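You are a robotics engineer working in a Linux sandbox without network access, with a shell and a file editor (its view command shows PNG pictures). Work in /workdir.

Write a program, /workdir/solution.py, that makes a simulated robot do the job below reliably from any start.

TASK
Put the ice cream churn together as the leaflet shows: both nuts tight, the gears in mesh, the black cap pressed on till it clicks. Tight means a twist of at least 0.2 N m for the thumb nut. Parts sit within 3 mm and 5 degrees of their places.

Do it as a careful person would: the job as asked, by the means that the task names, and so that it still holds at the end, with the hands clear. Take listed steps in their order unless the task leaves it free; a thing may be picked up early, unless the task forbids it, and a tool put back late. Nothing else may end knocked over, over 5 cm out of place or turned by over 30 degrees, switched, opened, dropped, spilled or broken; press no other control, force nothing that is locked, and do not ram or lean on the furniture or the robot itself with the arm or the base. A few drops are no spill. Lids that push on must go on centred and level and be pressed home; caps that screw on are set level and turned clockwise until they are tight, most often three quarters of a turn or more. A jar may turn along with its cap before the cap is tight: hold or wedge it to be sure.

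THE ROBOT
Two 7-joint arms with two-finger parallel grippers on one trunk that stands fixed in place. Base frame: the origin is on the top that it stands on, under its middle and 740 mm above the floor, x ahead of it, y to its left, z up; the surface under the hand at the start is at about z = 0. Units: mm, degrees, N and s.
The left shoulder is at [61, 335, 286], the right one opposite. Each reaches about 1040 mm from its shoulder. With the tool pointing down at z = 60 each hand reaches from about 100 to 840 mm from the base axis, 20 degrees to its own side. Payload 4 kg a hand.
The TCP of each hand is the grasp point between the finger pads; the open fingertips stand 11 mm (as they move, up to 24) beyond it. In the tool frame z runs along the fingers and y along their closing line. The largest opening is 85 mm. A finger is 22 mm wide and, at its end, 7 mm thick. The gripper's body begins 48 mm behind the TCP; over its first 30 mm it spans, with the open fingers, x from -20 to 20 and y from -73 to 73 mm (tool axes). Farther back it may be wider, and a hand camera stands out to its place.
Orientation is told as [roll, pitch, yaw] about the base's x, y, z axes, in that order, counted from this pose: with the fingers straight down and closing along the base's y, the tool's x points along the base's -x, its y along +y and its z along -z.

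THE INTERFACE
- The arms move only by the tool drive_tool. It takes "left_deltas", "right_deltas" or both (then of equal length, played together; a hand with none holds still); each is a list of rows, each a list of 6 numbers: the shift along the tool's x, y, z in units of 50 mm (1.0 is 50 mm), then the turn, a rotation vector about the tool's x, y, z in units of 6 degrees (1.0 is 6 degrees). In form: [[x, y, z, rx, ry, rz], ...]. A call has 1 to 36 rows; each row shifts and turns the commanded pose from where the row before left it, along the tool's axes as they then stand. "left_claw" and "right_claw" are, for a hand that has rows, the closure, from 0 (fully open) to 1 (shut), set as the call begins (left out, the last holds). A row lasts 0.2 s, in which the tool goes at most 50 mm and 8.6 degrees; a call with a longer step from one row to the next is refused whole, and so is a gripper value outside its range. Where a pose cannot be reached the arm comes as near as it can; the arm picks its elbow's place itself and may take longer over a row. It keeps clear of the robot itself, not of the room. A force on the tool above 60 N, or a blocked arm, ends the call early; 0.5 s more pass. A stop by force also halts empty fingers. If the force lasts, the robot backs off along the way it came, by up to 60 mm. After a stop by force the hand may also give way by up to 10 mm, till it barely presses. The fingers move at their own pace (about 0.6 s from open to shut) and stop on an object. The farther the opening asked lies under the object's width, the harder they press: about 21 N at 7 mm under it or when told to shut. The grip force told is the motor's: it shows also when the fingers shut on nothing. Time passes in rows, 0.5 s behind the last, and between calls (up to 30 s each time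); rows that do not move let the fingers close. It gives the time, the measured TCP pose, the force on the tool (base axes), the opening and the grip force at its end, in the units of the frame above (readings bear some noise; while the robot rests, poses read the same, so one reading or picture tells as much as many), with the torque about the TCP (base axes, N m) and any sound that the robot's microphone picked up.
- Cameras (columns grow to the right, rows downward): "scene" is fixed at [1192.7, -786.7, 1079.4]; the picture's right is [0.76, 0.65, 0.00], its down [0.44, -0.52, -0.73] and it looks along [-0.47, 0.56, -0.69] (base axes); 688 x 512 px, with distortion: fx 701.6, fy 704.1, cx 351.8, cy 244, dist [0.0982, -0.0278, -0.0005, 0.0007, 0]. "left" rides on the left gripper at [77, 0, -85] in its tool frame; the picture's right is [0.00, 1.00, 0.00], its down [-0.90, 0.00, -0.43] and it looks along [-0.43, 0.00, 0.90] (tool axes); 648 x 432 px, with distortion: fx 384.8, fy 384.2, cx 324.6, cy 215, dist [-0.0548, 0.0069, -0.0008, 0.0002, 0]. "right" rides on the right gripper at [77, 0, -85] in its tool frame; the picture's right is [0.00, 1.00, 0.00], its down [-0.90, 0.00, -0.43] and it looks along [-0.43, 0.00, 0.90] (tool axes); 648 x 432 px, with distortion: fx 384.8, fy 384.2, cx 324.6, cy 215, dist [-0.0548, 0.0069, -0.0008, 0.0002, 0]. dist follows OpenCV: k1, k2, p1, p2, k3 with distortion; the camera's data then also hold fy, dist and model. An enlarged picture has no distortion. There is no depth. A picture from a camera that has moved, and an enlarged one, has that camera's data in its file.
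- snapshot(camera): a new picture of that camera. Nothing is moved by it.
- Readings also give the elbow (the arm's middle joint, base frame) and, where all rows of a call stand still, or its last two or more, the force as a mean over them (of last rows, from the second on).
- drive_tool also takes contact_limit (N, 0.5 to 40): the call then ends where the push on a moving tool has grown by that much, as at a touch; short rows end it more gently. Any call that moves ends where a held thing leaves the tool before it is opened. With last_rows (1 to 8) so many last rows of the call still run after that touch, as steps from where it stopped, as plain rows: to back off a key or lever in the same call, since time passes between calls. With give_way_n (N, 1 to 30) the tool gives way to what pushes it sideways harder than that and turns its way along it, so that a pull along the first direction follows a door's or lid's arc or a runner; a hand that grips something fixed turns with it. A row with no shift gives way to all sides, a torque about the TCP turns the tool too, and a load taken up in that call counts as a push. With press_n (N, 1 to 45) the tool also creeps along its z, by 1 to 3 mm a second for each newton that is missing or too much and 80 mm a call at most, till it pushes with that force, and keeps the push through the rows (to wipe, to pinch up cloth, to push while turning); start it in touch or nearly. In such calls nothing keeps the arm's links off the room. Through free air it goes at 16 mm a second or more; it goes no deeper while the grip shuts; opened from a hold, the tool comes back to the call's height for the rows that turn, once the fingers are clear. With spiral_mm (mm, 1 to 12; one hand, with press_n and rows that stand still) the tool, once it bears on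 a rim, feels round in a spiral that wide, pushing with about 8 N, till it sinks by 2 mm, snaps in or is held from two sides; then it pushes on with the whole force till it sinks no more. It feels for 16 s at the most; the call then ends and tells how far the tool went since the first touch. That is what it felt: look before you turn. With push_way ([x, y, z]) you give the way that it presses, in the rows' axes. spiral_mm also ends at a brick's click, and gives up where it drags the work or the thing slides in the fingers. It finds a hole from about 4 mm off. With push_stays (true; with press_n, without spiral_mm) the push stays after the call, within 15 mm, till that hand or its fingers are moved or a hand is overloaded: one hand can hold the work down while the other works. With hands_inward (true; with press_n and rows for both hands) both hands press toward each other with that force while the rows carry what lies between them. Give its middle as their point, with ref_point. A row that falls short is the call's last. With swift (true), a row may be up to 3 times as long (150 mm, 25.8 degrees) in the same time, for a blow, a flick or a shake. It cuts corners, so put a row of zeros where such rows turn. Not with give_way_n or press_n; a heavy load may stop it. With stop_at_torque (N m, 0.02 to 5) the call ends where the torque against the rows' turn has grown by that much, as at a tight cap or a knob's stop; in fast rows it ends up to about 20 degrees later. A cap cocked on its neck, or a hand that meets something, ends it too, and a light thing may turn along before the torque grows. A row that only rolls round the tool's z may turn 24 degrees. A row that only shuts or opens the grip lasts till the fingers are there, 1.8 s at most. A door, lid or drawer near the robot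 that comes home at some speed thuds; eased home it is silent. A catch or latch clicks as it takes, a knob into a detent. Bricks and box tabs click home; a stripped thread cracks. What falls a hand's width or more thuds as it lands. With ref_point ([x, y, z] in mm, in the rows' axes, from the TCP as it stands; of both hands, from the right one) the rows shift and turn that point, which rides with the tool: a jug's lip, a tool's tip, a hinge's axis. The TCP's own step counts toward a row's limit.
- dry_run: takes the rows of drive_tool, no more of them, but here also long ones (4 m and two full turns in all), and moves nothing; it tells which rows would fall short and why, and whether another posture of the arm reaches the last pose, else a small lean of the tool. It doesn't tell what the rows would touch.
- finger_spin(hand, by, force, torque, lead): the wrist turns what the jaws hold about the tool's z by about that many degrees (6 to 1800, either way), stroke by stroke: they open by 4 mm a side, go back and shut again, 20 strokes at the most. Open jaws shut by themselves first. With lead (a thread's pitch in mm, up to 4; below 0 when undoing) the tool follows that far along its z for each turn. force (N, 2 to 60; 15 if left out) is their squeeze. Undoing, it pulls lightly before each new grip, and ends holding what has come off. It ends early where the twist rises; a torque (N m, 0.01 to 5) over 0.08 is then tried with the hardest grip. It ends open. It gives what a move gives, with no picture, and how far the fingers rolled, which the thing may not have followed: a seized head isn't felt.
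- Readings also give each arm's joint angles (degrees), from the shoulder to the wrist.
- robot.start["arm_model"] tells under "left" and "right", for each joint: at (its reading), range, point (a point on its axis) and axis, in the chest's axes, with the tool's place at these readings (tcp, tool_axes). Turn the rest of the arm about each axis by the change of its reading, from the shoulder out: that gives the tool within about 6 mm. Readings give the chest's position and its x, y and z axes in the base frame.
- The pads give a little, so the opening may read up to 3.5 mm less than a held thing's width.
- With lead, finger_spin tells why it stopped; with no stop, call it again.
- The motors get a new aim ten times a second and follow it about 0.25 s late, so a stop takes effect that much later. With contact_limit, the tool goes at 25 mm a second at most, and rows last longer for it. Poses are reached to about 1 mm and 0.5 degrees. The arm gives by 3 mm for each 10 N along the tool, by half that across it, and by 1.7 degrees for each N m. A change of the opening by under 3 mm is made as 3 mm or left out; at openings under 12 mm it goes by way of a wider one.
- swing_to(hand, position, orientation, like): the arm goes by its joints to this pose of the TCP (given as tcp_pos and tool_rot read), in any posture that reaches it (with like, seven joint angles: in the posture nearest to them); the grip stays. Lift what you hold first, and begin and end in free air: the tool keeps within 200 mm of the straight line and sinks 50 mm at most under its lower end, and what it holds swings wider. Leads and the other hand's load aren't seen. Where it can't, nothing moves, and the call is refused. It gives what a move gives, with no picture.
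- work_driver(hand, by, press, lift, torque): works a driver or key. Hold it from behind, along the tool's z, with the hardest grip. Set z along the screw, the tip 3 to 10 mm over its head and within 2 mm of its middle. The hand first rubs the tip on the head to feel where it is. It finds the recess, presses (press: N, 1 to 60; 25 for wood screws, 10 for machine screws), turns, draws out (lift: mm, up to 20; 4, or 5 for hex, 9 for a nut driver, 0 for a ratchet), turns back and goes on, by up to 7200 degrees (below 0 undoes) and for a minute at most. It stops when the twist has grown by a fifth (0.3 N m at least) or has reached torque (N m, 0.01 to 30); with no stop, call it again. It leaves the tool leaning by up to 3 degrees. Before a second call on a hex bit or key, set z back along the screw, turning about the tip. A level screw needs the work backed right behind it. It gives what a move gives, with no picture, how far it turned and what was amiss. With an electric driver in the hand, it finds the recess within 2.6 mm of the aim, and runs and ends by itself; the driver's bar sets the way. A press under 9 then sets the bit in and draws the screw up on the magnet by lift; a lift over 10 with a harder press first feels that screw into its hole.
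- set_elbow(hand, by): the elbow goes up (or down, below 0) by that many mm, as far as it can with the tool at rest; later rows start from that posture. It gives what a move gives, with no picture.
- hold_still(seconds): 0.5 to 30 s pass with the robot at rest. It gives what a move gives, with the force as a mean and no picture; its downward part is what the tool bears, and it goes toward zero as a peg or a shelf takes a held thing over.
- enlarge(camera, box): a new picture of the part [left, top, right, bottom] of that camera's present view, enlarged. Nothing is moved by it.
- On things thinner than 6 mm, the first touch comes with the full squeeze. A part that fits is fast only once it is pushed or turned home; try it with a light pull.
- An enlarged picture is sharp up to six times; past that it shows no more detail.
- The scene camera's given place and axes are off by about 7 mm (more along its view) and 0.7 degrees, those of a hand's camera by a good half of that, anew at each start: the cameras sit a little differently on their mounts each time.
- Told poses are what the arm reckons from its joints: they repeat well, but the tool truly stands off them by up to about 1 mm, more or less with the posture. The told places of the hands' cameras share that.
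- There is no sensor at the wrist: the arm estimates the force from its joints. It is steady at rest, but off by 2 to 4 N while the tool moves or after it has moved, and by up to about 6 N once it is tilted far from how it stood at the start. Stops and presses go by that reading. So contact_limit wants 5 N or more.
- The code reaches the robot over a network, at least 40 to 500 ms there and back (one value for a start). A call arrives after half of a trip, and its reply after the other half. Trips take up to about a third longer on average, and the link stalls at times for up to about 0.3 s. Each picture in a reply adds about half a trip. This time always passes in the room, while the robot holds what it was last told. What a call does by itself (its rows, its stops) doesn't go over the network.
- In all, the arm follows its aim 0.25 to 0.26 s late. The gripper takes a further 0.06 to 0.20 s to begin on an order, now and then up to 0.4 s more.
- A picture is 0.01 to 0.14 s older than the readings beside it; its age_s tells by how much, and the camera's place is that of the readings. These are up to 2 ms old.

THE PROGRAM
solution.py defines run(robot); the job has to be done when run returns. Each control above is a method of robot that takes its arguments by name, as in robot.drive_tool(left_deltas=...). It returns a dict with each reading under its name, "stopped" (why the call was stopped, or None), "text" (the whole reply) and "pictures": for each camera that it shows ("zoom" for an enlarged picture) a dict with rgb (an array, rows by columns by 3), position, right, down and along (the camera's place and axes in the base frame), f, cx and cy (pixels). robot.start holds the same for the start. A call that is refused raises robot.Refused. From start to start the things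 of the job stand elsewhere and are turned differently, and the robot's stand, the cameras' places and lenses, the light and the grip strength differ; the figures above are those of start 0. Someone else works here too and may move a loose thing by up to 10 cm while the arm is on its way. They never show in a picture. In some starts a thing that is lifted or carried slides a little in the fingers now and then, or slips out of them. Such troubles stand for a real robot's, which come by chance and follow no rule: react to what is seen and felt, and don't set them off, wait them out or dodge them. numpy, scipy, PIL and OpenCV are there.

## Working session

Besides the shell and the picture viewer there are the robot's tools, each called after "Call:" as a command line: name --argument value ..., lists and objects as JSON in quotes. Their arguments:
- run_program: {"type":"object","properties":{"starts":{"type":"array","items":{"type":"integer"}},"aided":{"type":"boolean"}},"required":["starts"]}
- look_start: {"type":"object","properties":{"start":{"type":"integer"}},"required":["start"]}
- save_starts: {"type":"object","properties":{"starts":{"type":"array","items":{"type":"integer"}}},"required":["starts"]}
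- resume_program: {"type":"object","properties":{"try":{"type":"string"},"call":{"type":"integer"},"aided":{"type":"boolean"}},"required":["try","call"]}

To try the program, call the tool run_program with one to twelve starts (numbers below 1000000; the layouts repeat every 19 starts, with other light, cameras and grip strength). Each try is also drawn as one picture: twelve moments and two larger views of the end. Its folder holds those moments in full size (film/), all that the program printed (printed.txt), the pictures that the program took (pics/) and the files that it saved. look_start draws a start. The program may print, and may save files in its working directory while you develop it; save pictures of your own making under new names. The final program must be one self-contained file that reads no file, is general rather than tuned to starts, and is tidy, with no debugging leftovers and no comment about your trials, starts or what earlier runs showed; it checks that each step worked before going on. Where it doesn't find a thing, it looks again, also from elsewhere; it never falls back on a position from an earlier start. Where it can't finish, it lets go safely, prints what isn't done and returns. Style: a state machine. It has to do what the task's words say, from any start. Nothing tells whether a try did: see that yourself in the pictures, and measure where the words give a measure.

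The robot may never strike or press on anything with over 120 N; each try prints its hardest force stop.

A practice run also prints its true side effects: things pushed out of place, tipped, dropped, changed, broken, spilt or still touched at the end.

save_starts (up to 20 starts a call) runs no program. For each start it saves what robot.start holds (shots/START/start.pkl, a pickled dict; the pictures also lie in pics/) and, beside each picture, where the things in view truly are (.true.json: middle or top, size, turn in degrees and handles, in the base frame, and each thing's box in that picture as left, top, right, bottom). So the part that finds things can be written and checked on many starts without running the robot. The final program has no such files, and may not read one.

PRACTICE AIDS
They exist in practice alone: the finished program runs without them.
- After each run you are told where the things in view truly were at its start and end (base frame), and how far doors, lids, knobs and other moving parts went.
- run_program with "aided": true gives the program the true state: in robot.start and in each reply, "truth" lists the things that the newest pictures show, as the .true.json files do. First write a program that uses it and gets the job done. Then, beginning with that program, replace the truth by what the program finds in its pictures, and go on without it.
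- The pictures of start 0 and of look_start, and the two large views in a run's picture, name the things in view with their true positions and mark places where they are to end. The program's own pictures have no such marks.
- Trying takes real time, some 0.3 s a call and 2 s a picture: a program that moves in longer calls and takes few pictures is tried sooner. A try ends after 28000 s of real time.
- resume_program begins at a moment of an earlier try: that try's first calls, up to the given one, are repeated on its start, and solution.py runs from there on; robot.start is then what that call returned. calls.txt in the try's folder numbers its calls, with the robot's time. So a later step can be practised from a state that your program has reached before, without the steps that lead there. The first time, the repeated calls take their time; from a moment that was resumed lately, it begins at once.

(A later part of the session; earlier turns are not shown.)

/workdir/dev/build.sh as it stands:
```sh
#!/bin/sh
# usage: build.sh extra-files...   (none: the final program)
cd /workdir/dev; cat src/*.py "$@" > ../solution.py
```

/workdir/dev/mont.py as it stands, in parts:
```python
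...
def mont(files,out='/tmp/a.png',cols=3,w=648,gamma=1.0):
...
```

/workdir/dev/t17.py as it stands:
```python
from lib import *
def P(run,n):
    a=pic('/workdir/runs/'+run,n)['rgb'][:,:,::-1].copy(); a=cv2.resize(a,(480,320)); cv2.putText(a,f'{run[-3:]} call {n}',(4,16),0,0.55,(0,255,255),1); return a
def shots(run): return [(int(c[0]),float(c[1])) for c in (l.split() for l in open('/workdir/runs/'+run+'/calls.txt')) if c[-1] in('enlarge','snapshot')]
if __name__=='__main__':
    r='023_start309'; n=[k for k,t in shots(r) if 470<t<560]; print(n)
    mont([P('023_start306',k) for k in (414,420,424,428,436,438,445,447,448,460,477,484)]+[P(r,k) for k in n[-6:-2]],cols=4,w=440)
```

```bash
cd /workdir; cat > solution.py <<'EOF'
def run(robot):
    for k, v in robot.start.items():
        if k.startswith("left") or k in ("text", "stopped"):
            print(k, str(v)[:300])
    r = robot.hold_still(seconds=0.5)
    print(r["left_width"], r["left_grasp_force"])
EOF
cd dev; cat > t19.py <<'EOF'
from t17 import *
mont([P('023_start306',k) for k in (428,432,434)],cols=3,w=480,gamma=0.6)
EOF
python3 t19.py
```

```text
(no output)
```

Call:
resume_program --try "023_start306" --call 431

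```text
start 306: the program ran to its end; ended at 1359 s after 1 calls; force stops 0; side effects: ices cap is still touched; picture: runs/024_start306/film.png
truly, at the start (base frame, mm): steel canister middle [480.0, -292.0, 69.0], turned -15.0 degrees; freezer block middle [655.0, -105.0, 64.0], turned -90.0 degrees; freezer block middle [676.0, -214.0, 64.0], turned -106.0 degrees; freezer block middle [515.0, -115.0, 64.0], turned 90.0 degrees; freezer block middle [515.0, -183.0, 64.0], turned -90.0 degrees; churn paddle middle [495.0, 310.0, 94.0], turned 90.0 degrees; white canister lid middle [705.0, -322.0, 25.0], turned -86.0 degrees; red bridge middle [580.0, 221.0, 36.0], turned 0.0 degrees; small gear middle [760.0, 206.0, 12.0], turned -125.0 degrees; crank gear middle [727.0, 428.0, 31.0], turned 165.0 degrees; thumb nut middle [672.0, 61.0, 19.0], turned 136.0 degrees; thumb nut middle [722.0, 352.0, 19.0], turned -98.0 degrees; pin cap middle [550.0, 278.0, 20.0], turned 100.0 degrees; ice cream churn leaflet middle [301.0, -61.0, 133.0], turned 86.0 degrees; churn pail middle [550.0, 45.0, 95.0], turned 90.0 degrees; ice cream churn board middle [580.0, 45.0, 17.0], turned 90.0 degrees
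truly, at the end (base frame, mm): steel canister middle [549.0, 45.0, 79.0], turned 0.0 degrees; freezer block middle [590.0, 87.0, 74.0], turned 45.0 degrees; freezer block middle [511.0, 4.0, 74.0], turned -135.0 degrees; freezer block middle [511.0, 86.0, 74.0], turned 134.0 degrees; freezer block middle [590.0, 6.0, 74.0], turned -45.0 degrees; churn paddle middle [549.0, 45.0, 108.0], turned 60.0 degrees; white canister lid middle [548.0, 45.0, 143.0], turned -52.0 degrees; red bridge middle [529.0, 45.0, 176.0], turned 89.0 degrees; small gear middle [549.0, 44.0, 181.0], turned 60.0 degrees; crank gear middle [508.0, 46.0, 191.0], turned 135.0 degrees; thumb nut middle [550.0, 133.0, 178.0], turned 105.0 degrees; thumb nut middle [550.0, -43.0, 178.0], turned -159.0 degrees; pin cap middle [556.0, 96.0, 292.0], turned 80.0 degrees; churn pail middle [550.0, 45.0, 95.0], turned 90.0 degrees; ice cream churn board middle [580.0, 45.0, 17.0], turned 90.0 degrees; ice cream churn leaflet middle [301.0, -61.0, 133.0], turned 86.0 degrees
stopped None
text time_s: 1357.7
left_tcp_pos: [557.9, 94.2, 272.0]
left_tool_rot: [0.1, 0.0, 148.2]
left_wrist_force: [-0.1, -0.2, -0.7]
left_wrist_torque: [0.01, 0.04, -0.14]
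left_width: 17.6
left_grasp_force: 24.4
left_joint angles: [15.8, 36.3, -18.7, 63.7, 11.0, 81.7, -0.9]
left_elbow: [299.9, 268.0, 625.8]
righ
left_tcp_pos [557.9, 94.2, 272.0]
left_tool_rot [0.1, 0.0, 148.2]
left_wrist_force [-0.1, -0.2, -0.7]
left_wrist_torque [0.01, 0.04, -0.14]
left_width 17.6
left_grasp_force 24.4
left_joint angles [15.8, 36.3, -18.7, 63.7, 11.0, 81.7, -0.9]
left_elbow [299.9, 268.0, 625.8]
left joints allow a turn about the tool's z of [200.0, -200.0]
17.6 24.8
```

View /tmp/a.png

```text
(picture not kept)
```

```bash
cd /workdir/dev; ./build.sh; cmp ../solution.py final_023.py && cmp ../solution.py ../runs/023_start300/solution.py && echo "solution.py is the tested final build"; cat > t20.py <<'EOF'
from t17 import *
runs=[f'023_start{n}' for n in range(300,312)]
ims=[]
for r in runs:
    s=shots(r); ims.append(P(r,s[-1][0]))
mont(ims,cols=4,w=420,gamma=0.7)
EOF
python3 t20.py
```

```text
solution.py is the tested final build
```

View /tmp/a.png

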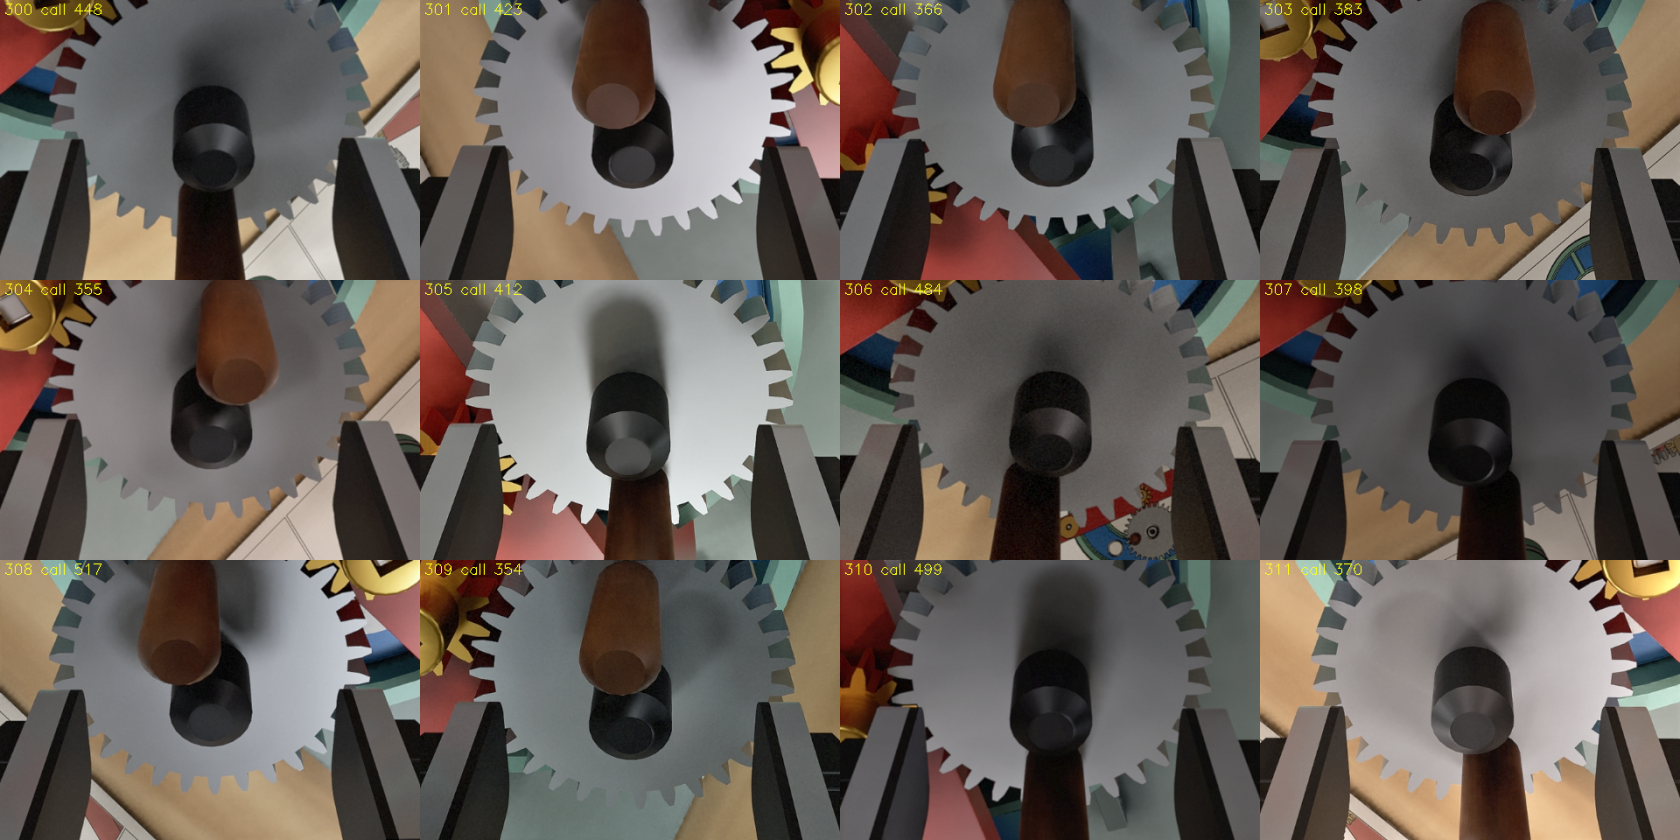

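Call:
run_program --starts '[312,313,314,315,316,317,318,319,320,321,322,323]'

```text
start 312: the program ran to its end; ended at 1133 s after 389 calls; force stops 0; side effects: none; picture: runs/025_start312/film.png
truly, at the start (base frame, mm): steel canister middle [528.0, -348.0, 69.0], turned 161.0 degrees; freezer block middle [655.0, -105.0, 64.0], turned -90.0 degrees; freezer block middle [638.0, -192.0, 64.0], turned -159.0 degrees; freezer block middle [515.0, -115.0, 64.0], turned 90.0 degrees; freezer block middle [513.0, -196.0, 64.0], turned -90.0 degrees; churn paddle middle [495.0, 310.0, 94.0], turned 90.0 degrees; white canister lid middle [671.0, -338.0, 25.0], turned 78.0 degrees; red bridge middle [580.0, 221.0, 36.0], turned 0.0 degrees; small gear middle [729.0, 207.0, 22.0], turned -32.0 degrees; crank gear middle [695.0, 325.0, 31.0], turned 145.0 degrees; thumb nut middle [703.0, 419.0, 19.0], turned 96.0 degrees; thumb nut middle [547.0, 359.0, 19.0], turned 63.0 degrees; pin cap middle [479.0, 468.0, 9.0], turned -44.0 degrees; ice cream churn leaflet middle [259.0, -43.0, 133.0], turned 96.0 degrees; churn pail middle [550.0, 45.0, 95.0], turned 90.0 degrees
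truly, at the end (base frame, mm): steel canister middle [550.0, 44.0, 79.0], turned -173.0 degrees; freezer block middle [590.0, 85.0, 74.0], turned 45.0 degrees; freezer block middle [511.0, 7.0, 74.0], turned -135.0 degrees; freezer block middle [510.0, 86.0, 74.0], turned 135.0 degrees; freezer block middle [589.0, 5.0, 74.0], turned -45.0 degrees; white canister lid middle [551.0, 45.0, 143.0], turned 120.0 degrees; red bridge middle [529.0, 46.0, 176.0], turned 90.0 degrees; small gear middle [551.0, 45.0, 181.0], turned -24.0 degrees; crank gear middle [508.0, 46.0, 191.0], turned 110.0 degrees; thumb nut middle [550.0, -43.0, 178.0], turned 20.0 degrees; thumb nut middle [550.0, 133.0, 178.0], turned 21.0 degrees; pin cap middle [508.0, 46.0, 190.0], turned 10.0 degrees; yellow t-shirt middle [272.0, -559.0, 33.0], its own corners (two of the hem, then the upper outer ends) [[287.0, -515.0, 1.0], [291.0, -570.0, 1.0], [291.0, -658.0, 1.0], [220.0, -514.0, 1.0]], the middle of its top edge [270.0, -589.0, 57.0], 19% lying open
The churn is put together.

start 313: the program ran to its end; ended at 1193 s after 382 calls; force stops 0; side effects: none; picture: runs/025_start313/film.png
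truly, at the start (base frame, mm): steel canister middle [215.0, -211.0, 69.0], turned -48.0 degrees; freezer block middle [495.0, -148.0, 64.0], turned -135.0 degrees; freezer block middle [433.0, -211.0, 64.0], turned 45.0 degrees; freezer block middle [389.0, -57.0, 64.0], turned 45.0 degrees; freezer block middle [321.0, -88.0, 64.0], turned 36.0 degrees; churn paddle middle [675.0, 258.0, 94.0], turned 45.0 degrees; white canister lid middle [357.0, -320.0, 25.0], turned -108.0 degrees; red bridge middle [672.0, 135.0, 36.0], turned -45.0 degrees; small gear middle [498.0, 170.0, 22.0], turned 168.0 degrees; crank gear middle [817.0, 250.0, 31.0], turned 14.0 degrees; thumb nut middle [592.0, 253.0, 19.0], turned -31.0 degrees; thumb nut middle [712.0, 398.0, 12.0], turned 37.0 degrees; pin cap middle [698.0, 236.0, 20.0], turned -159.0 degrees; ice cream churn leaflet middle [379.0, 255.0, 133.0], turned 48.0 degrees; churn pail middle [527.0, 32.0, 95.0], turned 45.0 degrees; ice cream churn board middle [548.0, 11.0, 17.0], turned 45.0 degrees
truly, at the end (base frame, mm): steel canister middle [526.0, 31.0, 79.0], turned 0.0 degrees; freezer block middle [471.0, 32.0, 74.0], turned -180.0 degrees; freezer block middle [526.0, -24.0, 74.0], turned -90.0 degrees; freezer block middle [585.0, 32.0, 74.0], turned 0.0 degrees; freezer block middle [526.0, 88.0, 74.0], turned 90.0 degrees; churn paddle middle [526.0, 31.0, 108.0], turned 15.0 degrees; white canister lid middle [527.0, 31.0, 143.0], turned -111.0 degrees; red bridge middle [512.0, 48.0, 176.0], turned 45.0 degrees; small gear middle [526.0, 32.0, 181.0], turned 105.0 degrees; crank gear middle [497.0, 63.0, 191.0], turned 7.0 degrees; thumb nut middle [464.0, -30.0, 178.0], turned -85.0 degrees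; thumb nut middle [589.0, 94.0, 178.0], turned -147.0 degrees; pin cap middle [497.0, 63.0, 190.0], turned -125.0 degrees; ice cream churn leaflet middle [379.0, 255.0, 133.0], turned 48.0 degrees
The churn is put together.

start 314: the program ran to its end; ended at 1527 s after 530 calls; force stops 0; side effects: none; picture: runs/025_start314/film.png
truly, at the start (base frame, mm): steel canister middle [474.0, -334.0, 69.0], turned -60.0 degrees; freezer block middle [630.0, -111.0, 64.0], turned 83.0 degrees; freezer block middle [596.0, -219.0, 64.0], turned 92.0 degrees; freezer block middle [465.0, -115.0, 64.0], turned 90.0 degrees; freezer block middle [415.0, -194.0, 64.0], turned -104.0 degrees; churn paddle middle [445.0, 310.0, 94.0], turned 90.0 degrees; white canister lid middle [610.0, -313.0, 25.0], turned 86.0 degrees; red bridge middle [530.0, 221.0, 36.0], turned 0.0 degrees; small gear middle [349.0, 378.0, 12.0], turned 88.0 degrees; crank gear middle [554.0, 323.0, 31.0], turned -141.0 degrees; thumb nut middle [654.0, 68.0, 19.0], turned 66.0 degrees; thumb nut middle [636.0, 479.0, 8.0], turned -26.0 degrees; pin cap middle [679.0, 211.0, 20.0], turned 69.0 degrees; churn pail middle [500.0, 45.0, 95.0], turned 90.0 degrees; ice cream churn leaflet middle [247.0, 6.0, 133.0], turned 91.0 degrees; ice cream churn board middle [530.0, 45.0, 17.0], turned 90.0 degrees
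truly, at the end (base frame, mm): steel canister middle [500.0, 46.0, 79.0], turned -38.0 degrees; freezer block middle [541.0, 84.0, 74.0], turned 45.0 degrees; freezer block middle [460.0, 5.0, 74.0], turned -135.0 degrees; freezer block middle [461.0, 86.0, 74.0], turned 133.0 degrees; freezer block middle [541.0, 6.0, 74.0], turned -45.0 degrees; white canister lid middle [500.0, 46.0, 143.0], turned 97.0 degrees; red bridge middle [480.0, 45.0, 176.0], turned 90.0 degrees; small gear middle [500.0, 47.0, 181.0], turned 61.0 degrees; crank gear middle [458.0, 45.0, 191.0], turned -173.0 degrees; thumb nut middle [500.0, -43.0, 178.0], turned 20.0 degrees; thumb nut middle [500.0, 133.0, 178.0], turned 47.0 degrees; pin cap middle [458.0, 46.0, 190.0], turned 26.0 degrees; yellow t-shirt middle [222.0, -559.0, 33.0], its own corners (two of the hem, then the upper outer ends) [[237.0, -515.0, 1.0], [241.0, -570.0, 1.0], [241.0, -658.0, 1.0], [170.0, -514.0, 1.0]], the middle of its top edge [220.0, -589.0, 57.0], 19% lying open
grasp: the freezer block slipped out of the fingers
grasp: the freezer block slipped out of the fingers
approach: the freezer block has been moved
carry: the lid slipped out of the fingers
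The churn is put together.

start 315: the program ran to its end; ended at 1321 s after 457 calls; force stops 0; side effects: none; picture: runs/025_start315/film.png
truly, at the start (base frame, mm): steel canister middle [510.0, -420.0, 69.0], turned 1.0 degrees; freezer block middle [605.0, -205.0, 64.0], turned -90.0 degrees; freezer block middle [605.0, -293.0, 64.0], turned 90.0 degrees; freezer block middle [465.0, -215.0, 64.0], turned 90.0 degrees; freezer block middle [398.0, -329.0, 64.0], turned -45.0 degrees; churn paddle middle [445.0, 210.0, 94.0], turned 90.0 degrees; white canister lid middle [646.0, -402.0, 25.0], turned 63.0 degrees; red bridge middle [530.0, 121.0, 36.0], turned 0.0 degrees; small gear middle [665.0, 292.0, 22.0], turned 82.0 degrees; crank gear middle [430.0, 308.0, 31.0], turned 116.0 degrees; thumb nut middle [641.0, 20.0, 19.0], turned -112.0 degrees; thumb nut middle [481.0, 218.0, 19.0], turned -9.0 degrees; pin cap middle [387.0, 107.0, 20.0], turned 126.0 degrees; ice cream churn leaflet middle [217.0, -25.0, 133.0], turned 91.0 degrees; churn pail middle [500.0, -55.0, 95.0], turned 90.0 degrees; ice cream churn board middle [530.0, -55.0, 17.0], turned 90.0 degrees
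truly, at the end (base frame, mm): steel canister middle [500.0, -54.0, 79.0], turned 36.0 degrees; freezer block middle [541.0, -16.0, 74.0], turned 44.0 degrees; freezer block middle [461.0, -94.0, 74.0], turned -135.0 degrees; freezer block middle [462.0, -15.0, 74.0], turned 134.0 degrees; freezer block middle [541.0, -94.0, 74.0], turned -45.0 degrees; white canister lid middle [500.0, -53.0, 143.0], turned 104.0 degrees; red bridge middle [480.0, -54.0, 176.0], turned 89.0 degrees; small gear middle [500.0, -54.0, 181.0], turned 54.0 degrees; crank gear middle [458.0, -54.0, 191.0], turned 68.0 degrees; thumb nut middle [500.0, -143.0, 178.0], turned -175.0 degrees; thumb nut middle [501.0, 33.0, 178.0], turned -41.0 degrees; pin cap middle [458.0, -54.0, 190.0], turned 101.0 degrees; yellow t-shirt middle [222.0, -659.0, 33.0], its own corners (two of the hem, then the upper outer ends) [[237.0, -615.0, 1.0], [241.0, -670.0, 1.0], [241.0, -758.0, 1.0], [170.0, -614.0, 1.0]], the middle of its top edge [220.0, -689.0, 57.0], 19% lying open
carry: the thumb nut slipped out of the fingers
grasp: the thumb nut slipped out of the fingers
carry: the thumb nut slipped out of the fingers
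grasp: the thumb nut slipped out of the fingers
approach: the thumb nut isn't where it was
The churn is put together.

start 316: the program ran to its end; ended at 1125 s after 387 calls; force stops 0; side effects: none; picture: runs/025_start316/film.png
truly, at the start (base frame, mm): steel canister middle [515.0, -331.0, 69.0], turned -29.0 degrees; freezer block middle [655.0, -105.0, 64.0], turned -90.0 degrees; freezer block middle [641.0, -197.0, 64.0], turned -103.0 degrees; freezer block middle [515.0, -115.0, 64.0], turned 90.0 degrees; freezer block middle [515.0, -183.0, 64.0], turned -90.0 degrees; churn paddle middle [495.0, 310.0, 94.0], turned 90.0 degrees; white canister lid middle [652.0, -331.0, 25.0], turned 126.0 degrees; red bridge middle [580.0, 221.0, 36.0], turned 0.0 degrees; small gear middle [700.0, 397.0, 22.0], turned -165.0 degrees; crank gear middle [581.0, 328.0, 31.0], turned -55.0 degrees; thumb nut middle [719.0, 347.0, 19.0], turned -146.0 degrees; thumb nut middle [535.0, 459.0, 12.0], turned -5.0 degrees; pin cap middle [468.0, 307.0, 20.0], turned -28.0 degrees; ice cream churn leaflet middle [290.0, 6.0, 133.0], turned 86.0 degrees; churn pail middle [550.0, 45.0, 95.0], turned 90.0 degrees; ice cream churn board middle [580.0, 45.0, 17.0], turned 90.0 degrees
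truly, at the end (base frame, mm): steel canister middle [551.0, 45.0, 79.0], turned 0.0 degrees; freezer block middle [590.0, 84.0, 74.0], turned 44.0 degrees; freezer block middle [510.0, 5.0, 74.0], turned -135.0 degrees; freezer block middle [511.0, 85.0, 74.0], turned 134.0 degrees; freezer block middle [590.0, 5.0, 74.0], turned -45.0 degrees; white canister lid middle [551.0, 44.0, 143.0], turned 157.0 degrees; red bridge middle [530.0, 46.0, 176.0], turned 90.0 degrees; small gear middle [551.0, 45.0, 181.0], turned 149.0 degrees; crank gear middle [508.0, 46.0, 191.0], turned -91.0 degrees; thumb nut middle [550.0, 133.0, 178.0], turned 154.0 degrees; thumb nut middle [550.0, -43.0, 178.0], turned -72.0 degrees; pin cap middle [508.0, 46.0, 190.0], turned -101.0 degrees; yellow t-shirt middle [272.0, -559.0, 33.0], its own corners (two of the hem, then the upper outer ends) [[287.0, -515.0, 1.0], [291.0, -570.0, 1.0], [291.0, -658.0, 1.0], [220.0, -514.0, 1.0]], the middle of its top edge [270.0, -589.0, 57.0], 19% lying open
grasp: the fingers didn't close on the thumb nut as they should
The churn is put together.

start 317: the program ran to its end; ended at 1495 s after 537 calls; force stops 0; side effects: none; picture: runs/025_start317/film.png
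truly, at the start (base frame, mm): steel canister middle [245.0, -241.0, 69.0], turned -106.0 degrees; freezer block middle [492.0, -178.0, 64.0], turned -118.0 degrees; freezer block middle [433.0, -211.0, 64.0], turned 45.0 degrees; freezer block middle [374.0, -47.0, 64.0], turned -137.0 degrees; freezer block middle [341.0, -104.0, 64.0], turned -135.0 degrees; churn paddle middle [675.0, 258.0, 94.0], turned 45.0 degrees; white canister lid middle [374.0, -334.0, 25.0], turned 113.0 degrees; red bridge middle [672.0, 135.0, 36.0], turned -45.0 degrees; small gear middle [817.0, 89.0, 22.0], turned 78.0 degrees; crank gear middle [901.0, 162.0, 31.0], turned 106.0 degrees; thumb nut middle [704.0, 393.0, 10.0], turned -61.0 degrees; thumb nut middle [760.0, 315.0, 19.0], turned 132.0 degrees; pin cap middle [665.0, 293.0, 20.0], turned 132.0 degrees; ice cream churn leaflet middle [396.0, 293.0, 133.0], turned 49.0 degrees; churn pail middle [527.0, 32.0, 95.0], turned 45.0 degrees; ice cream churn board middle [548.0, 11.0, 17.0], turned 45.0 degrees
truly, at the end (base frame, mm): steel canister middle [526.0, 33.0, 79.0], turned -60.0 degrees; freezer block middle [470.0, 35.0, 74.0], turned 180.0 degrees; freezer block middle [526.0, 90.0, 74.0], turned 89.0 degrees; freezer block middle [528.0, -24.0, 74.0], turned -90.0 degrees; freezer block middle [583.0, 31.0, 74.0], turned 0.0 degrees; white canister lid middle [526.0, 33.0, 143.0], turned 158.0 degrees; red bridge middle [513.0, 48.0, 176.0], turned 45.0 degrees; small gear middle [526.0, 32.0, 181.0], turned 103.0 degrees; crank gear middle [498.0, 63.0, 191.0], turned 103.0 degrees; thumb nut middle [589.0, 94.0, 178.0], turned 124.0 degrees; thumb nut middle [464.0, -30.0, 178.0], turned 63.0 degrees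; pin cap middle [497.0, 63.0, 190.0], turned 102.0 degrees; ice cream churn leaflet middle [396.0, 293.0, 133.0], turned 49.0 degrees
carry: the freezer block slipped out of the fingers
approach: the freezer block has been moved
carry: the freezer block slipped out of the fingers
carry: the freezer block slipped out of the fingers
carry: the thumb nut slipped out of the fingers
carry: the thumb nut slipped out of the fingers
The churn is put together.

start 318: the program ran to its end; ended at 1217 s after 393 calls; force stops 0; side effects: none; picture: runs/025_start318/film.png
truly, at the start (base frame, mm): steel canister middle [686.0, -219.0, 69.0], turned 135.0 degrees; freezer block middle [643.0, 0.0, 64.0], turned -45.0 degrees; freezer block middle [665.0, -60.0, 64.0], turned -48.0 degrees; freezer block middle [504.0, -125.0, 64.0], turned 149.0 degrees; freezer block middle [557.0, -170.0, 64.0], turned -39.0 degrees; churn paddle middle [237.0, 180.0, 94.0], turned 135.0 degrees; white canister lid middle [780.0, -164.0, 25.0], turned 49.0 degrees; red bridge middle [360.0, 177.0, 36.0], turned 45.0 degrees; small gear middle [308.0, 327.0, 22.0], turned -43.0 degrees; crank gear middle [305.0, 244.0, 31.0], turned -139.0 degrees; thumb nut middle [282.0, 399.0, 19.0], turned -42.0 degrees; thumb nut middle [239.0, 105.0, 19.0], turned 160.0 degrees; pin cap middle [192.0, 145.0, 20.0], turned -93.0 degrees; ice cream churn leaflet middle [251.0, -154.0, 133.0], turned 144.0 degrees; churn pail middle [463.0, 32.0, 95.0], turned 135.0 degrees; ice cream churn board middle [484.0, 53.0, 17.0], turned 135.0 degrees
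truly, at the end (base frame, mm): steel canister middle [464.0, 32.0, 79.0], turned 165.0 degrees; freezer block middle [463.0, 87.0, 74.0], turned 90.0 degrees; freezer block middle [463.0, -24.0, 74.0], turned -90.0 degrees; freezer block middle [407.0, 32.0, 74.0], turned -179.0 degrees; freezer block middle [519.0, 33.0, 74.0], turned 0.0 degrees; churn paddle middle [464.0, 32.0, 108.0], turned 134.0 degrees; white canister lid middle [463.0, 32.0, 143.0], turned 82.0 degrees; red bridge middle [447.0, 17.0, 176.0], turned 135.0 degrees; small gear middle [464.0, 32.0, 181.0], turned -46.0 degrees; crank gear middle [432.0, 2.0, 191.0], turned -180.0 degrees; thumb nut middle [401.0, 95.0, 178.0], turned -118.0 degrees; thumb nut middle [525.0, -30.0, 178.0], turned 101.0 degrees; pin cap middle [432.0, 2.0, 190.0], turned -59.0 degrees
carry: the paddle slipped out of the fingers
carry: the thumb nut slipped out of the fingers
The churn is put together.

start 319: the program ran to its end; ended at 1297 s after 431 calls; force stops 0; side effects: none; picture: runs/025_start319/film.png
truly, at the start (base frame, mm): steel canister middle [231.0, -209.0, 69.0], turned 163.0 degrees; freezer block middle [495.0, -148.0, 64.0], turned -135.0 degrees; freezer block middle [433.0, -211.0, 64.0], turned 45.0 degrees; freezer block middle [389.0, -57.0, 64.0], turned 45.0 degrees; freezer block middle [273.0, -94.0, 64.0], turned 18.0 degrees; churn paddle middle [675.0, 258.0, 94.0], turned 45.0 degrees; white canister lid middle [349.0, -368.0, 21.0], turned 63.0 degrees; red bridge middle [672.0, 135.0, 36.0], turned -45.0 degrees; small gear middle [832.0, 336.0, 12.0], turned -49.0 degrees; crank gear middle [716.0, 207.0, 31.0], turned 134.0 degrees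; thumb nut middle [712.0, -6.0, 19.0], turned -26.0 degrees; thumb nut middle [606.0, 258.0, 19.0], turned -148.0 degrees; pin cap middle [716.0, 367.0, 20.0], turned -132.0 degrees; ice cream churn leaflet middle [355.0, 275.0, 133.0], turned 60.0 degrees; churn pail middle [527.0, 32.0, 95.0], turned 45.0 degrees; ice cream churn board middle [548.0, 11.0, 17.0], turned 45.0 degrees
truly, at the end (base frame, mm): steel canister middle [527.0, 33.0, 79.0], turned -150.0 degrees; freezer block middle [470.0, 31.0, 74.0], turned -180.0 degrees; freezer block middle [527.0, -24.0, 74.0], turned -90.0 degrees; freezer block middle [582.0, 31.0, 74.0], turned 0.0 degrees; freezer block middle [527.0, 88.0, 74.0], turned 90.0 degrees; churn paddle middle [527.0, 32.0, 108.0], turned 15.0 degrees; white canister lid middle [527.0, 33.0, 143.0], turned -179.0 degrees; red bridge middle [512.0, 46.0, 176.0], turned 45.0 degrees; small gear middle [527.0, 31.0, 181.0], turned 13.0 degrees; crank gear middle [497.0, 62.0, 191.0], turned 92.0 degrees; thumb nut middle [589.0, 94.0, 178.0], turned -54.0 degrees; thumb nut middle [465.0, -30.0, 178.0], turned 155.0 degrees; pin cap middle [497.0, 61.0, 190.0], turned -173.0 degrees; ice cream churn leaflet middle [355.0, 275.0, 133.0], turned 60.0 degrees
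The churn is put together.

start 320: the program ran to its end; ended at 1132 s after 391 calls; force stops 0; side effects: none; picture: runs/025_start320/film.png
truly, at the start (base frame, mm): steel canister middle [452.0, -345.0, 69.0], turned -136.0 degrees; freezer block middle [621.0, -156.0, 64.0], turned -93.0 degrees; freezer block middle [605.0, -243.0, 64.0], turned 90.0 degrees; freezer block middle [465.0, -165.0, 64.0], turned 90.0 degrees; freezer block middle [410.0, -233.0, 64.0], turned 106.0 degrees; churn paddle middle [445.0, 260.0, 94.0], turned 90.0 degrees; white canister lid middle [620.0, -389.0, 25.0], turned 5.0 degrees; red bridge middle [530.0, 171.0, 36.0], turned 0.0 degrees; small gear middle [519.0, 286.0, 22.0], turned 82.0 degrees; crank gear middle [689.0, 311.0, 29.0], turned 107.0 degrees; thumb nut middle [667.0, 431.0, 8.0], turned 24.0 degrees; thumb nut middle [400.0, 298.0, 19.0], turned -70.0 degrees; pin cap middle [580.0, 249.0, 20.0], turned 4.0 degrees; ice cream churn leaflet middle [220.0, -25.0, 133.0], turned 83.0 degrees; churn pail middle [500.0, -5.0, 95.0], turned 90.0 degrees; ice cream churn board middle [530.0, -5.0, 17.0], turned 90.0 degrees
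truly, at the end (base frame, mm): steel canister middle [500.0, -5.0, 79.0], turned -105.0 degrees; freezer block middle [540.0, -44.0, 74.0], turned -45.0 degrees; freezer block middle [541.0, 34.0, 74.0], turned 45.0 degrees; freezer block middle [460.0, -44.0, 74.0], turned -135.0 degrees; freezer block middle [461.0, 36.0, 74.0], turned 135.0 degrees; churn paddle middle [500.0, -4.0, 108.0], turned 60.0 degrees; white canister lid middle [500.0, -5.0, 143.0], turned 52.0 degrees; red bridge middle [479.0, -5.0, 176.0], turned 90.0 degrees; small gear middle [500.0, -4.0, 181.0], turned 56.0 degrees; crank gear middle [457.0, -5.0, 191.0], turned 69.0 degrees; thumb nut middle [500.0, 83.0, 178.0], turned -57.0 degrees; thumb nut middle [500.0, -93.0, 178.0], turned -130.0 degrees; pin cap middle [458.0, -5.0, 190.0], turned -14.0 degrees; yellow t-shirt middle [222.0, -609.0, 33.0], its own corners (two of the hem, then the upper outer ends) [[237.0, -565.0, 1.0], [241.0, -620.0, 1.0], [241.0, -708.0, 1.0], [170.0, -564.0, 1.0]], the middle of its top edge [220.0, -639.0, 57.0], 19% lying open
The churn is put together.

start 321: the program ran to its end; ended at 1597 s after 513 calls; force stops 0; side effects: none; picture: runs/025_start321/film.png
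truly, at the start (base frame, mm): steel canister middle [552.0, -369.0, 69.0], turned 174.0 degrees; freezer block middle [662.0, -180.0, 64.0], turned 75.0 degrees; freezer block middle [655.0, -243.0, 64.0], turned 90.0 degrees; freezer block middle [454.0, -142.0, 64.0], turned -95.0 degrees; freezer block middle [515.0, -233.0, 64.0], turned -90.0 degrees; churn paddle middle [495.0, 260.0, 94.0], turned 90.0 degrees; white canister lid middle [678.0, -338.0, 25.0], turned -149.0 degrees; red bridge middle [580.0, 171.0, 36.0], turned 0.0 degrees; small gear middle [431.0, 227.0, 22.0], turned -148.0 degrees; crank gear middle [495.0, 370.0, 31.0], turned -79.0 degrees; thumb nut middle [722.0, 165.0, 19.0], turned -133.0 degrees; thumb nut middle [528.0, 249.0, 19.0], turned 84.0 degrees; pin cap middle [437.0, 291.0, 20.0], turned 67.0 degrees; ice cream churn leaflet middle [250.0, 16.0, 133.0], turned 78.0 degrees; churn pail middle [550.0, -5.0, 95.0], turned 90.0 degrees; ice cream churn board middle [580.0, -5.0, 17.0], turned 90.0 degrees
truly, at the end (base frame, mm): steel canister middle [551.0, -5.0, 79.0], turned -158.0 degrees; freezer block middle [590.0, 34.0, 74.0], turned 47.0 degrees; freezer block middle [510.0, -44.0, 74.0], turned -133.0 degrees; freezer block middle [590.0, -43.0, 74.0], turned -46.0 degrees; freezer block middle [511.0, 36.0, 74.0], turned 134.0 degrees; churn paddle middle [551.0, -5.0, 108.0], turned 59.0 degrees; white canister lid middle [551.0, -5.0, 143.0], turned -143.0 degrees; red bridge middle [530.0, -4.0, 176.0], turned 89.0 degrees; small gear middle [551.0, -6.0, 181.0], turned 146.0 degrees; crank gear middle [508.0, -4.0, 191.0], turned -56.0 degrees; thumb nut middle [551.0, 83.0, 178.0], turned -159.0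 degrees; thumb nut middle [550.0, -93.0, 178.0], turned 6.0 degrees; pin cap middle [508.0, -4.0, 190.0], turned 96.0 degrees; yellow t-shirt middle [272.0, -609.0, 33.0], its own corners (two of the hem, then the upper outer ends) [[287.0, -565.0, 1.0], [291.0, -620.0, 1.0], [291.0, -708.0, 1.0], [220.0, -564.0, 1.0]], the middle of its top edge [270.0, -639.0, 57.0], 19% lying open
grasp: the freezer block slipped out of the fingers
carry: the thumb nut slipped out of the fingers
carry: the thumb nut slipped out of the fingers
carry: the crank gear slipped out of the fingers
The churn is put together.

start 322: the program ran to its end; ended at 1120 s after 370 calls; force stops 0; side effects: none; picture: runs/025_start322/film.png
truly, at the start (base frame, mm): steel canister middle [425.0, -374.0, 69.0], turned 160.0 degrees; freezer block middle [555.0, -155.0, 64.0], turned -90.0 degrees; freezer block middle [563.0, -255.0, 64.0], turned 71.0 degrees; freezer block middle [430.0, -170.0, 64.0], turned -88.0 degrees; freezer block middle [415.0, -233.0, 64.0], turned -90.0 degrees; churn paddle middle [395.0, 260.0, 94.0], turned 90.0 degrees; white canister lid middle [568.0, -436.0, 19.0], turned -53.0 degrees; red bridge middle [480.0, 171.0, 36.0], turned 0.0 degrees; small gear middle [355.0, 404.0, 17.0], turned 166.0 degrees; crank gear middle [462.0, 264.0, 31.0], turned -25.0 degrees; thumb nut middle [627.0, 191.0, 19.0], turned -70.0 degrees; thumb nut middle [345.0, 286.0, 19.0], turned 75.0 degrees; pin cap middle [606.0, 296.0, 20.0], turned 22.0 degrees; churn pail middle [450.0, -5.0, 95.0], turned 90.0 degrees; ice cream churn board middle [480.0, -5.0, 17.0], turned 90.0 degrees; ice cream churn leaflet middle [167.0, -47.0, 133.0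], turned 87.0 degrees
truly, at the end (base frame, mm): steel canister middle [450.0, -5.0, 79.0], turned -165.0 degrees; freezer block middle [489.0, 35.0, 74.0], turned 45.0 degrees; freezer block middle [412.0, 35.0, 74.0], turned 135.0 degrees; freezer block middle [490.0, -44.0, 74.0], turned -45.0 degrees; churn paddle middle [450.0, -5.0, 108.0], turned 59.0 degrees; white canister lid middle [450.0, -5.0, 143.0], turned 7.0 degrees; red bridge middle [429.0, -4.0, 176.0], turned 90.0 degrees; small gear middle [450.0, -6.0, 181.0], turned 61.0 degrees; crank gear middle [408.0, -4.0, 191.0], turned -69.0 degrees; thumb nut middle [450.0, 83.0, 178.0], turned -117.0 degrees; thumb nut middle [450.0, -93.0, 178.0], turned 20.0 degrees; pin cap middle [407.0, -4.0, 190.0], turned -35.0 degrees; yellow t-shirt middle [172.0, -609.0, 33.0], its own corners (two of the hem, then the upper outer ends) [[187.0, -565.0, 1.0], [191.0, -620.0, 1.0], [191.0, -708.0, 1.0], [120.0, -564.0, 1.0]], the middle of its top edge [170.0, -639.0, 57.0], 19% lying open
grasp: the fingers didn't close on the black cap as they should
The churn is put together.

start 323: the program ran to its end; ended at 849 s after 240 calls; force stops 0; side effects: none; picture: runs/025_start323/film.png
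truly, at the start (base frame, mm): steel canister middle [448.0, -375.0, 65.0], turned -102.0 degrees; freezer block middle [605.0, -105.0, 64.0], turned -90.0 degrees; freezer block middle [605.0, -193.0, 64.0], turned 90.0 degrees; freezer block middle [465.0, -115.0, 64.0], turned 90.0 degrees; freezer block middle [465.0, -183.0, 64.0], turned -90.0 degrees; churn paddle middle [445.0, 310.0, 94.0], turned 90.0 degrees; white canister lid middle [559.0, -295.0, 25.0], turned -84.0 degrees; red bridge middle [530.0, 221.0, 36.0], turned 0.0 degrees; small gear middle [673.0, 455.0, 17.0], turned 172.0 degrees; crank gear middle [695.0, 102.0, 28.0], turned -95.0 degrees; thumb nut middle [662.0, 214.0, 19.0], turned -30.0 degrees; thumb nut middle [497.0, 334.0, 19.0], turned -36.0 degrees; pin cap middle [397.0, 360.0, 20.0], turned 130.0 degrees; churn pail middle [500.0, 45.0, 95.0], turned 90.0 degrees; ice cream churn leaflet middle [236.0, 71.0, 133.0], turned 86.0 degrees; ice cream churn board middle [530.0, 45.0, 17.0], turned 90.0 degrees
truly, at the end (base frame, mm): steel canister middle [511.0, 38.0, 118.0], turned -43.0 degrees; freezer block middle [605.0, -105.0, 64.0], turned -90.0 degrees; freezer block middle [605.0, -193.0, 64.0], turned 90.0 degrees; freezer block middle [465.0, -115.0, 64.0], turned 90.0 degrees; freezer block middle [465.0, -183.0, 64.0], turned -90.0 degrees; churn paddle middle [445.0, 310.0, 94.0], turned 90.0 degrees; white canister lid middle [559.0, -295.0, 25.0], turned -84.0 degrees; red bridge middle [530.0, 221.0, 36.0], turned 0.0 degrees; small gear middle [673.0, 455.0, 17.0], turned 172.0 degrees; crank gear middle [695.0, 102.0, 28.0], turned -95.0 degrees; thumb nut middle [662.0, 214.0, 19.0], turned -30.0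 degrees; thumb nut middle [497.0, 334.0, 19.0], turned -36.0 degrees; pin cap middle [397.0, 360.0, 20.0], turned 130.0 degrees; yellow t-shirt middle [222.0, -559.0, 33.0], its own corners (two of the hem, then the upper outer ends) [[237.0, -515.0, 1.0], [241.0, -570.0, 1.0], [241.0, -658.0, 1.0], [170.0, -514.0, 1.0]], the middle of its top edge [220.0, -589.0, 57.0], 19% lying open
align: the canister slipped out of the fingers
verify: the canister isn't home
survey: not every part could be found
survey: not every part could be found
survey: not every part could be found
Not done: canister, freezer block, freezer block, freezer block, freezer block, paddle, lid, bridge, thumb nut, thumb nut, small gear, crank gear, black cap
```

```bash
cd /workdir/dev; cat > t21.py <<'EOF'
from t17 import *
r='025_start323'; s=shots(r); print([(k,int(t)) for k,t in s if 150<t<420])
print(open('/workdir/runs/'+r+'/calls.txt').read().replace('\n',' | ')[1000:2700])
EOF
python3 t21.py
```

```text
[(53, 151), (57, 158), (60, 166), (64, 171), (66, 173), (68, 176), (72, 186), (74, 194), (78, 210), (80, 213), (83, 223), (85, 230), (87, 233), (91, 246), (96, 265), (98, 267), (101, 279), (104, 289), (106, 299), (108, 303), (111, 313), (113, 324), (117, 335), (119, 338), (122, 352), (124, 362), (126, 371), (128, 380), (130, 391), (133, 405), (135, 409), (138, 416)]
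e | 47 144.7 s drive_tool | 48 145.7 s drive_tool | 49 145.9 s enlarge | 50 149.3 s drive_tool | 51 149.4 s snapshot | 52 151.0 s drive_tool | 53 151.1 s enlarge | 54 154.8 s drive_tool | 55 156.0 s drive_tool | 56 157.9 s drive_tool | 57 158.0 s enlarge | 58 164.4 s drive_tool | 59 166.6 s drive_tool | 60 166.7 s enlarge | 61 168.2 s drive_tool | 62 169.3 s drive_tool | 63 170.9 s drive_tool | 64 171.0 s enlarge | 65 173.2 s drive_tool | 66 173.3 s enlarge | 67 176.4 s drive_tool | 68 176.5 s enlarge | 69 179.2 s drive_tool | 70 184.8 s drive_tool | 71 186.6 s drive_tool | 72 186.8 s snapshot | 73 194.4 s drive_tool | 74 194.6 s snapshot | 75 206.4 s drive_tool | 76 208.6 s drive_tool | 77 210.0 s set_elbow | 78 210.1 s enlarge | 79 213.3 s drive_tool | 80 213.5 s enlarge | 81 221.5 s drive_tool | 82 223.0 s drive_tool | 83 223.1 s snapshot | 84 230.3 s drive_tool | 85 230.4 s enlarge | 86 232.9 s drive_tool | 87 233.1 s enlarge | 88 243.7 s drive_tool | 89 245.3 s drive_tool | 90 246.8 s drive_tool | 91 246.9 s snapshot | 92 259.2 s drive_tool | 93 260.6 s drive_tool | 94 263.4 s drive_tool | 95 264.9 s set_elbow | 96 265.1 s enlarge | 97 267.6 s drive_tool | 98 267.8 s enlarge | 99 277.8 s drive_tool | 100 279.3 s drive_tool | 101 279.4 s snapshot | 102 287.8 s drive_tool | 103 289.4 s set_elbow | 104 289.5 s snapshot | 105 299.2 s drive_tool | 106 299.4 s enlarge | 107 303.5 s drive_tool | 108 303.7 s enlarge | 109 312.0 s drive_tool | 110 313.4 s drive_tool | 111 313.6 s snapshot | 112 324.1 s drive_tool | 113 324.3 s snapshot | 114 331.9 s drive_tool | 115 333.4 s set_elbow | 116 335.8 s drive_tool | 117 335.9 s enlarge | 118 338.3 s drive_tool | 119 338.5 s enlarge
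```

```bash
cd /workdir/dev; cat > t21.py <<'EOF'
from t17 import *
r='025_start323'
mont([P(r,k) for k in (60,64,66,68,72,74)],cols=3,w=480,gamma=0.8)
EOF
python3 t21.py
```

```text
(no output)
```

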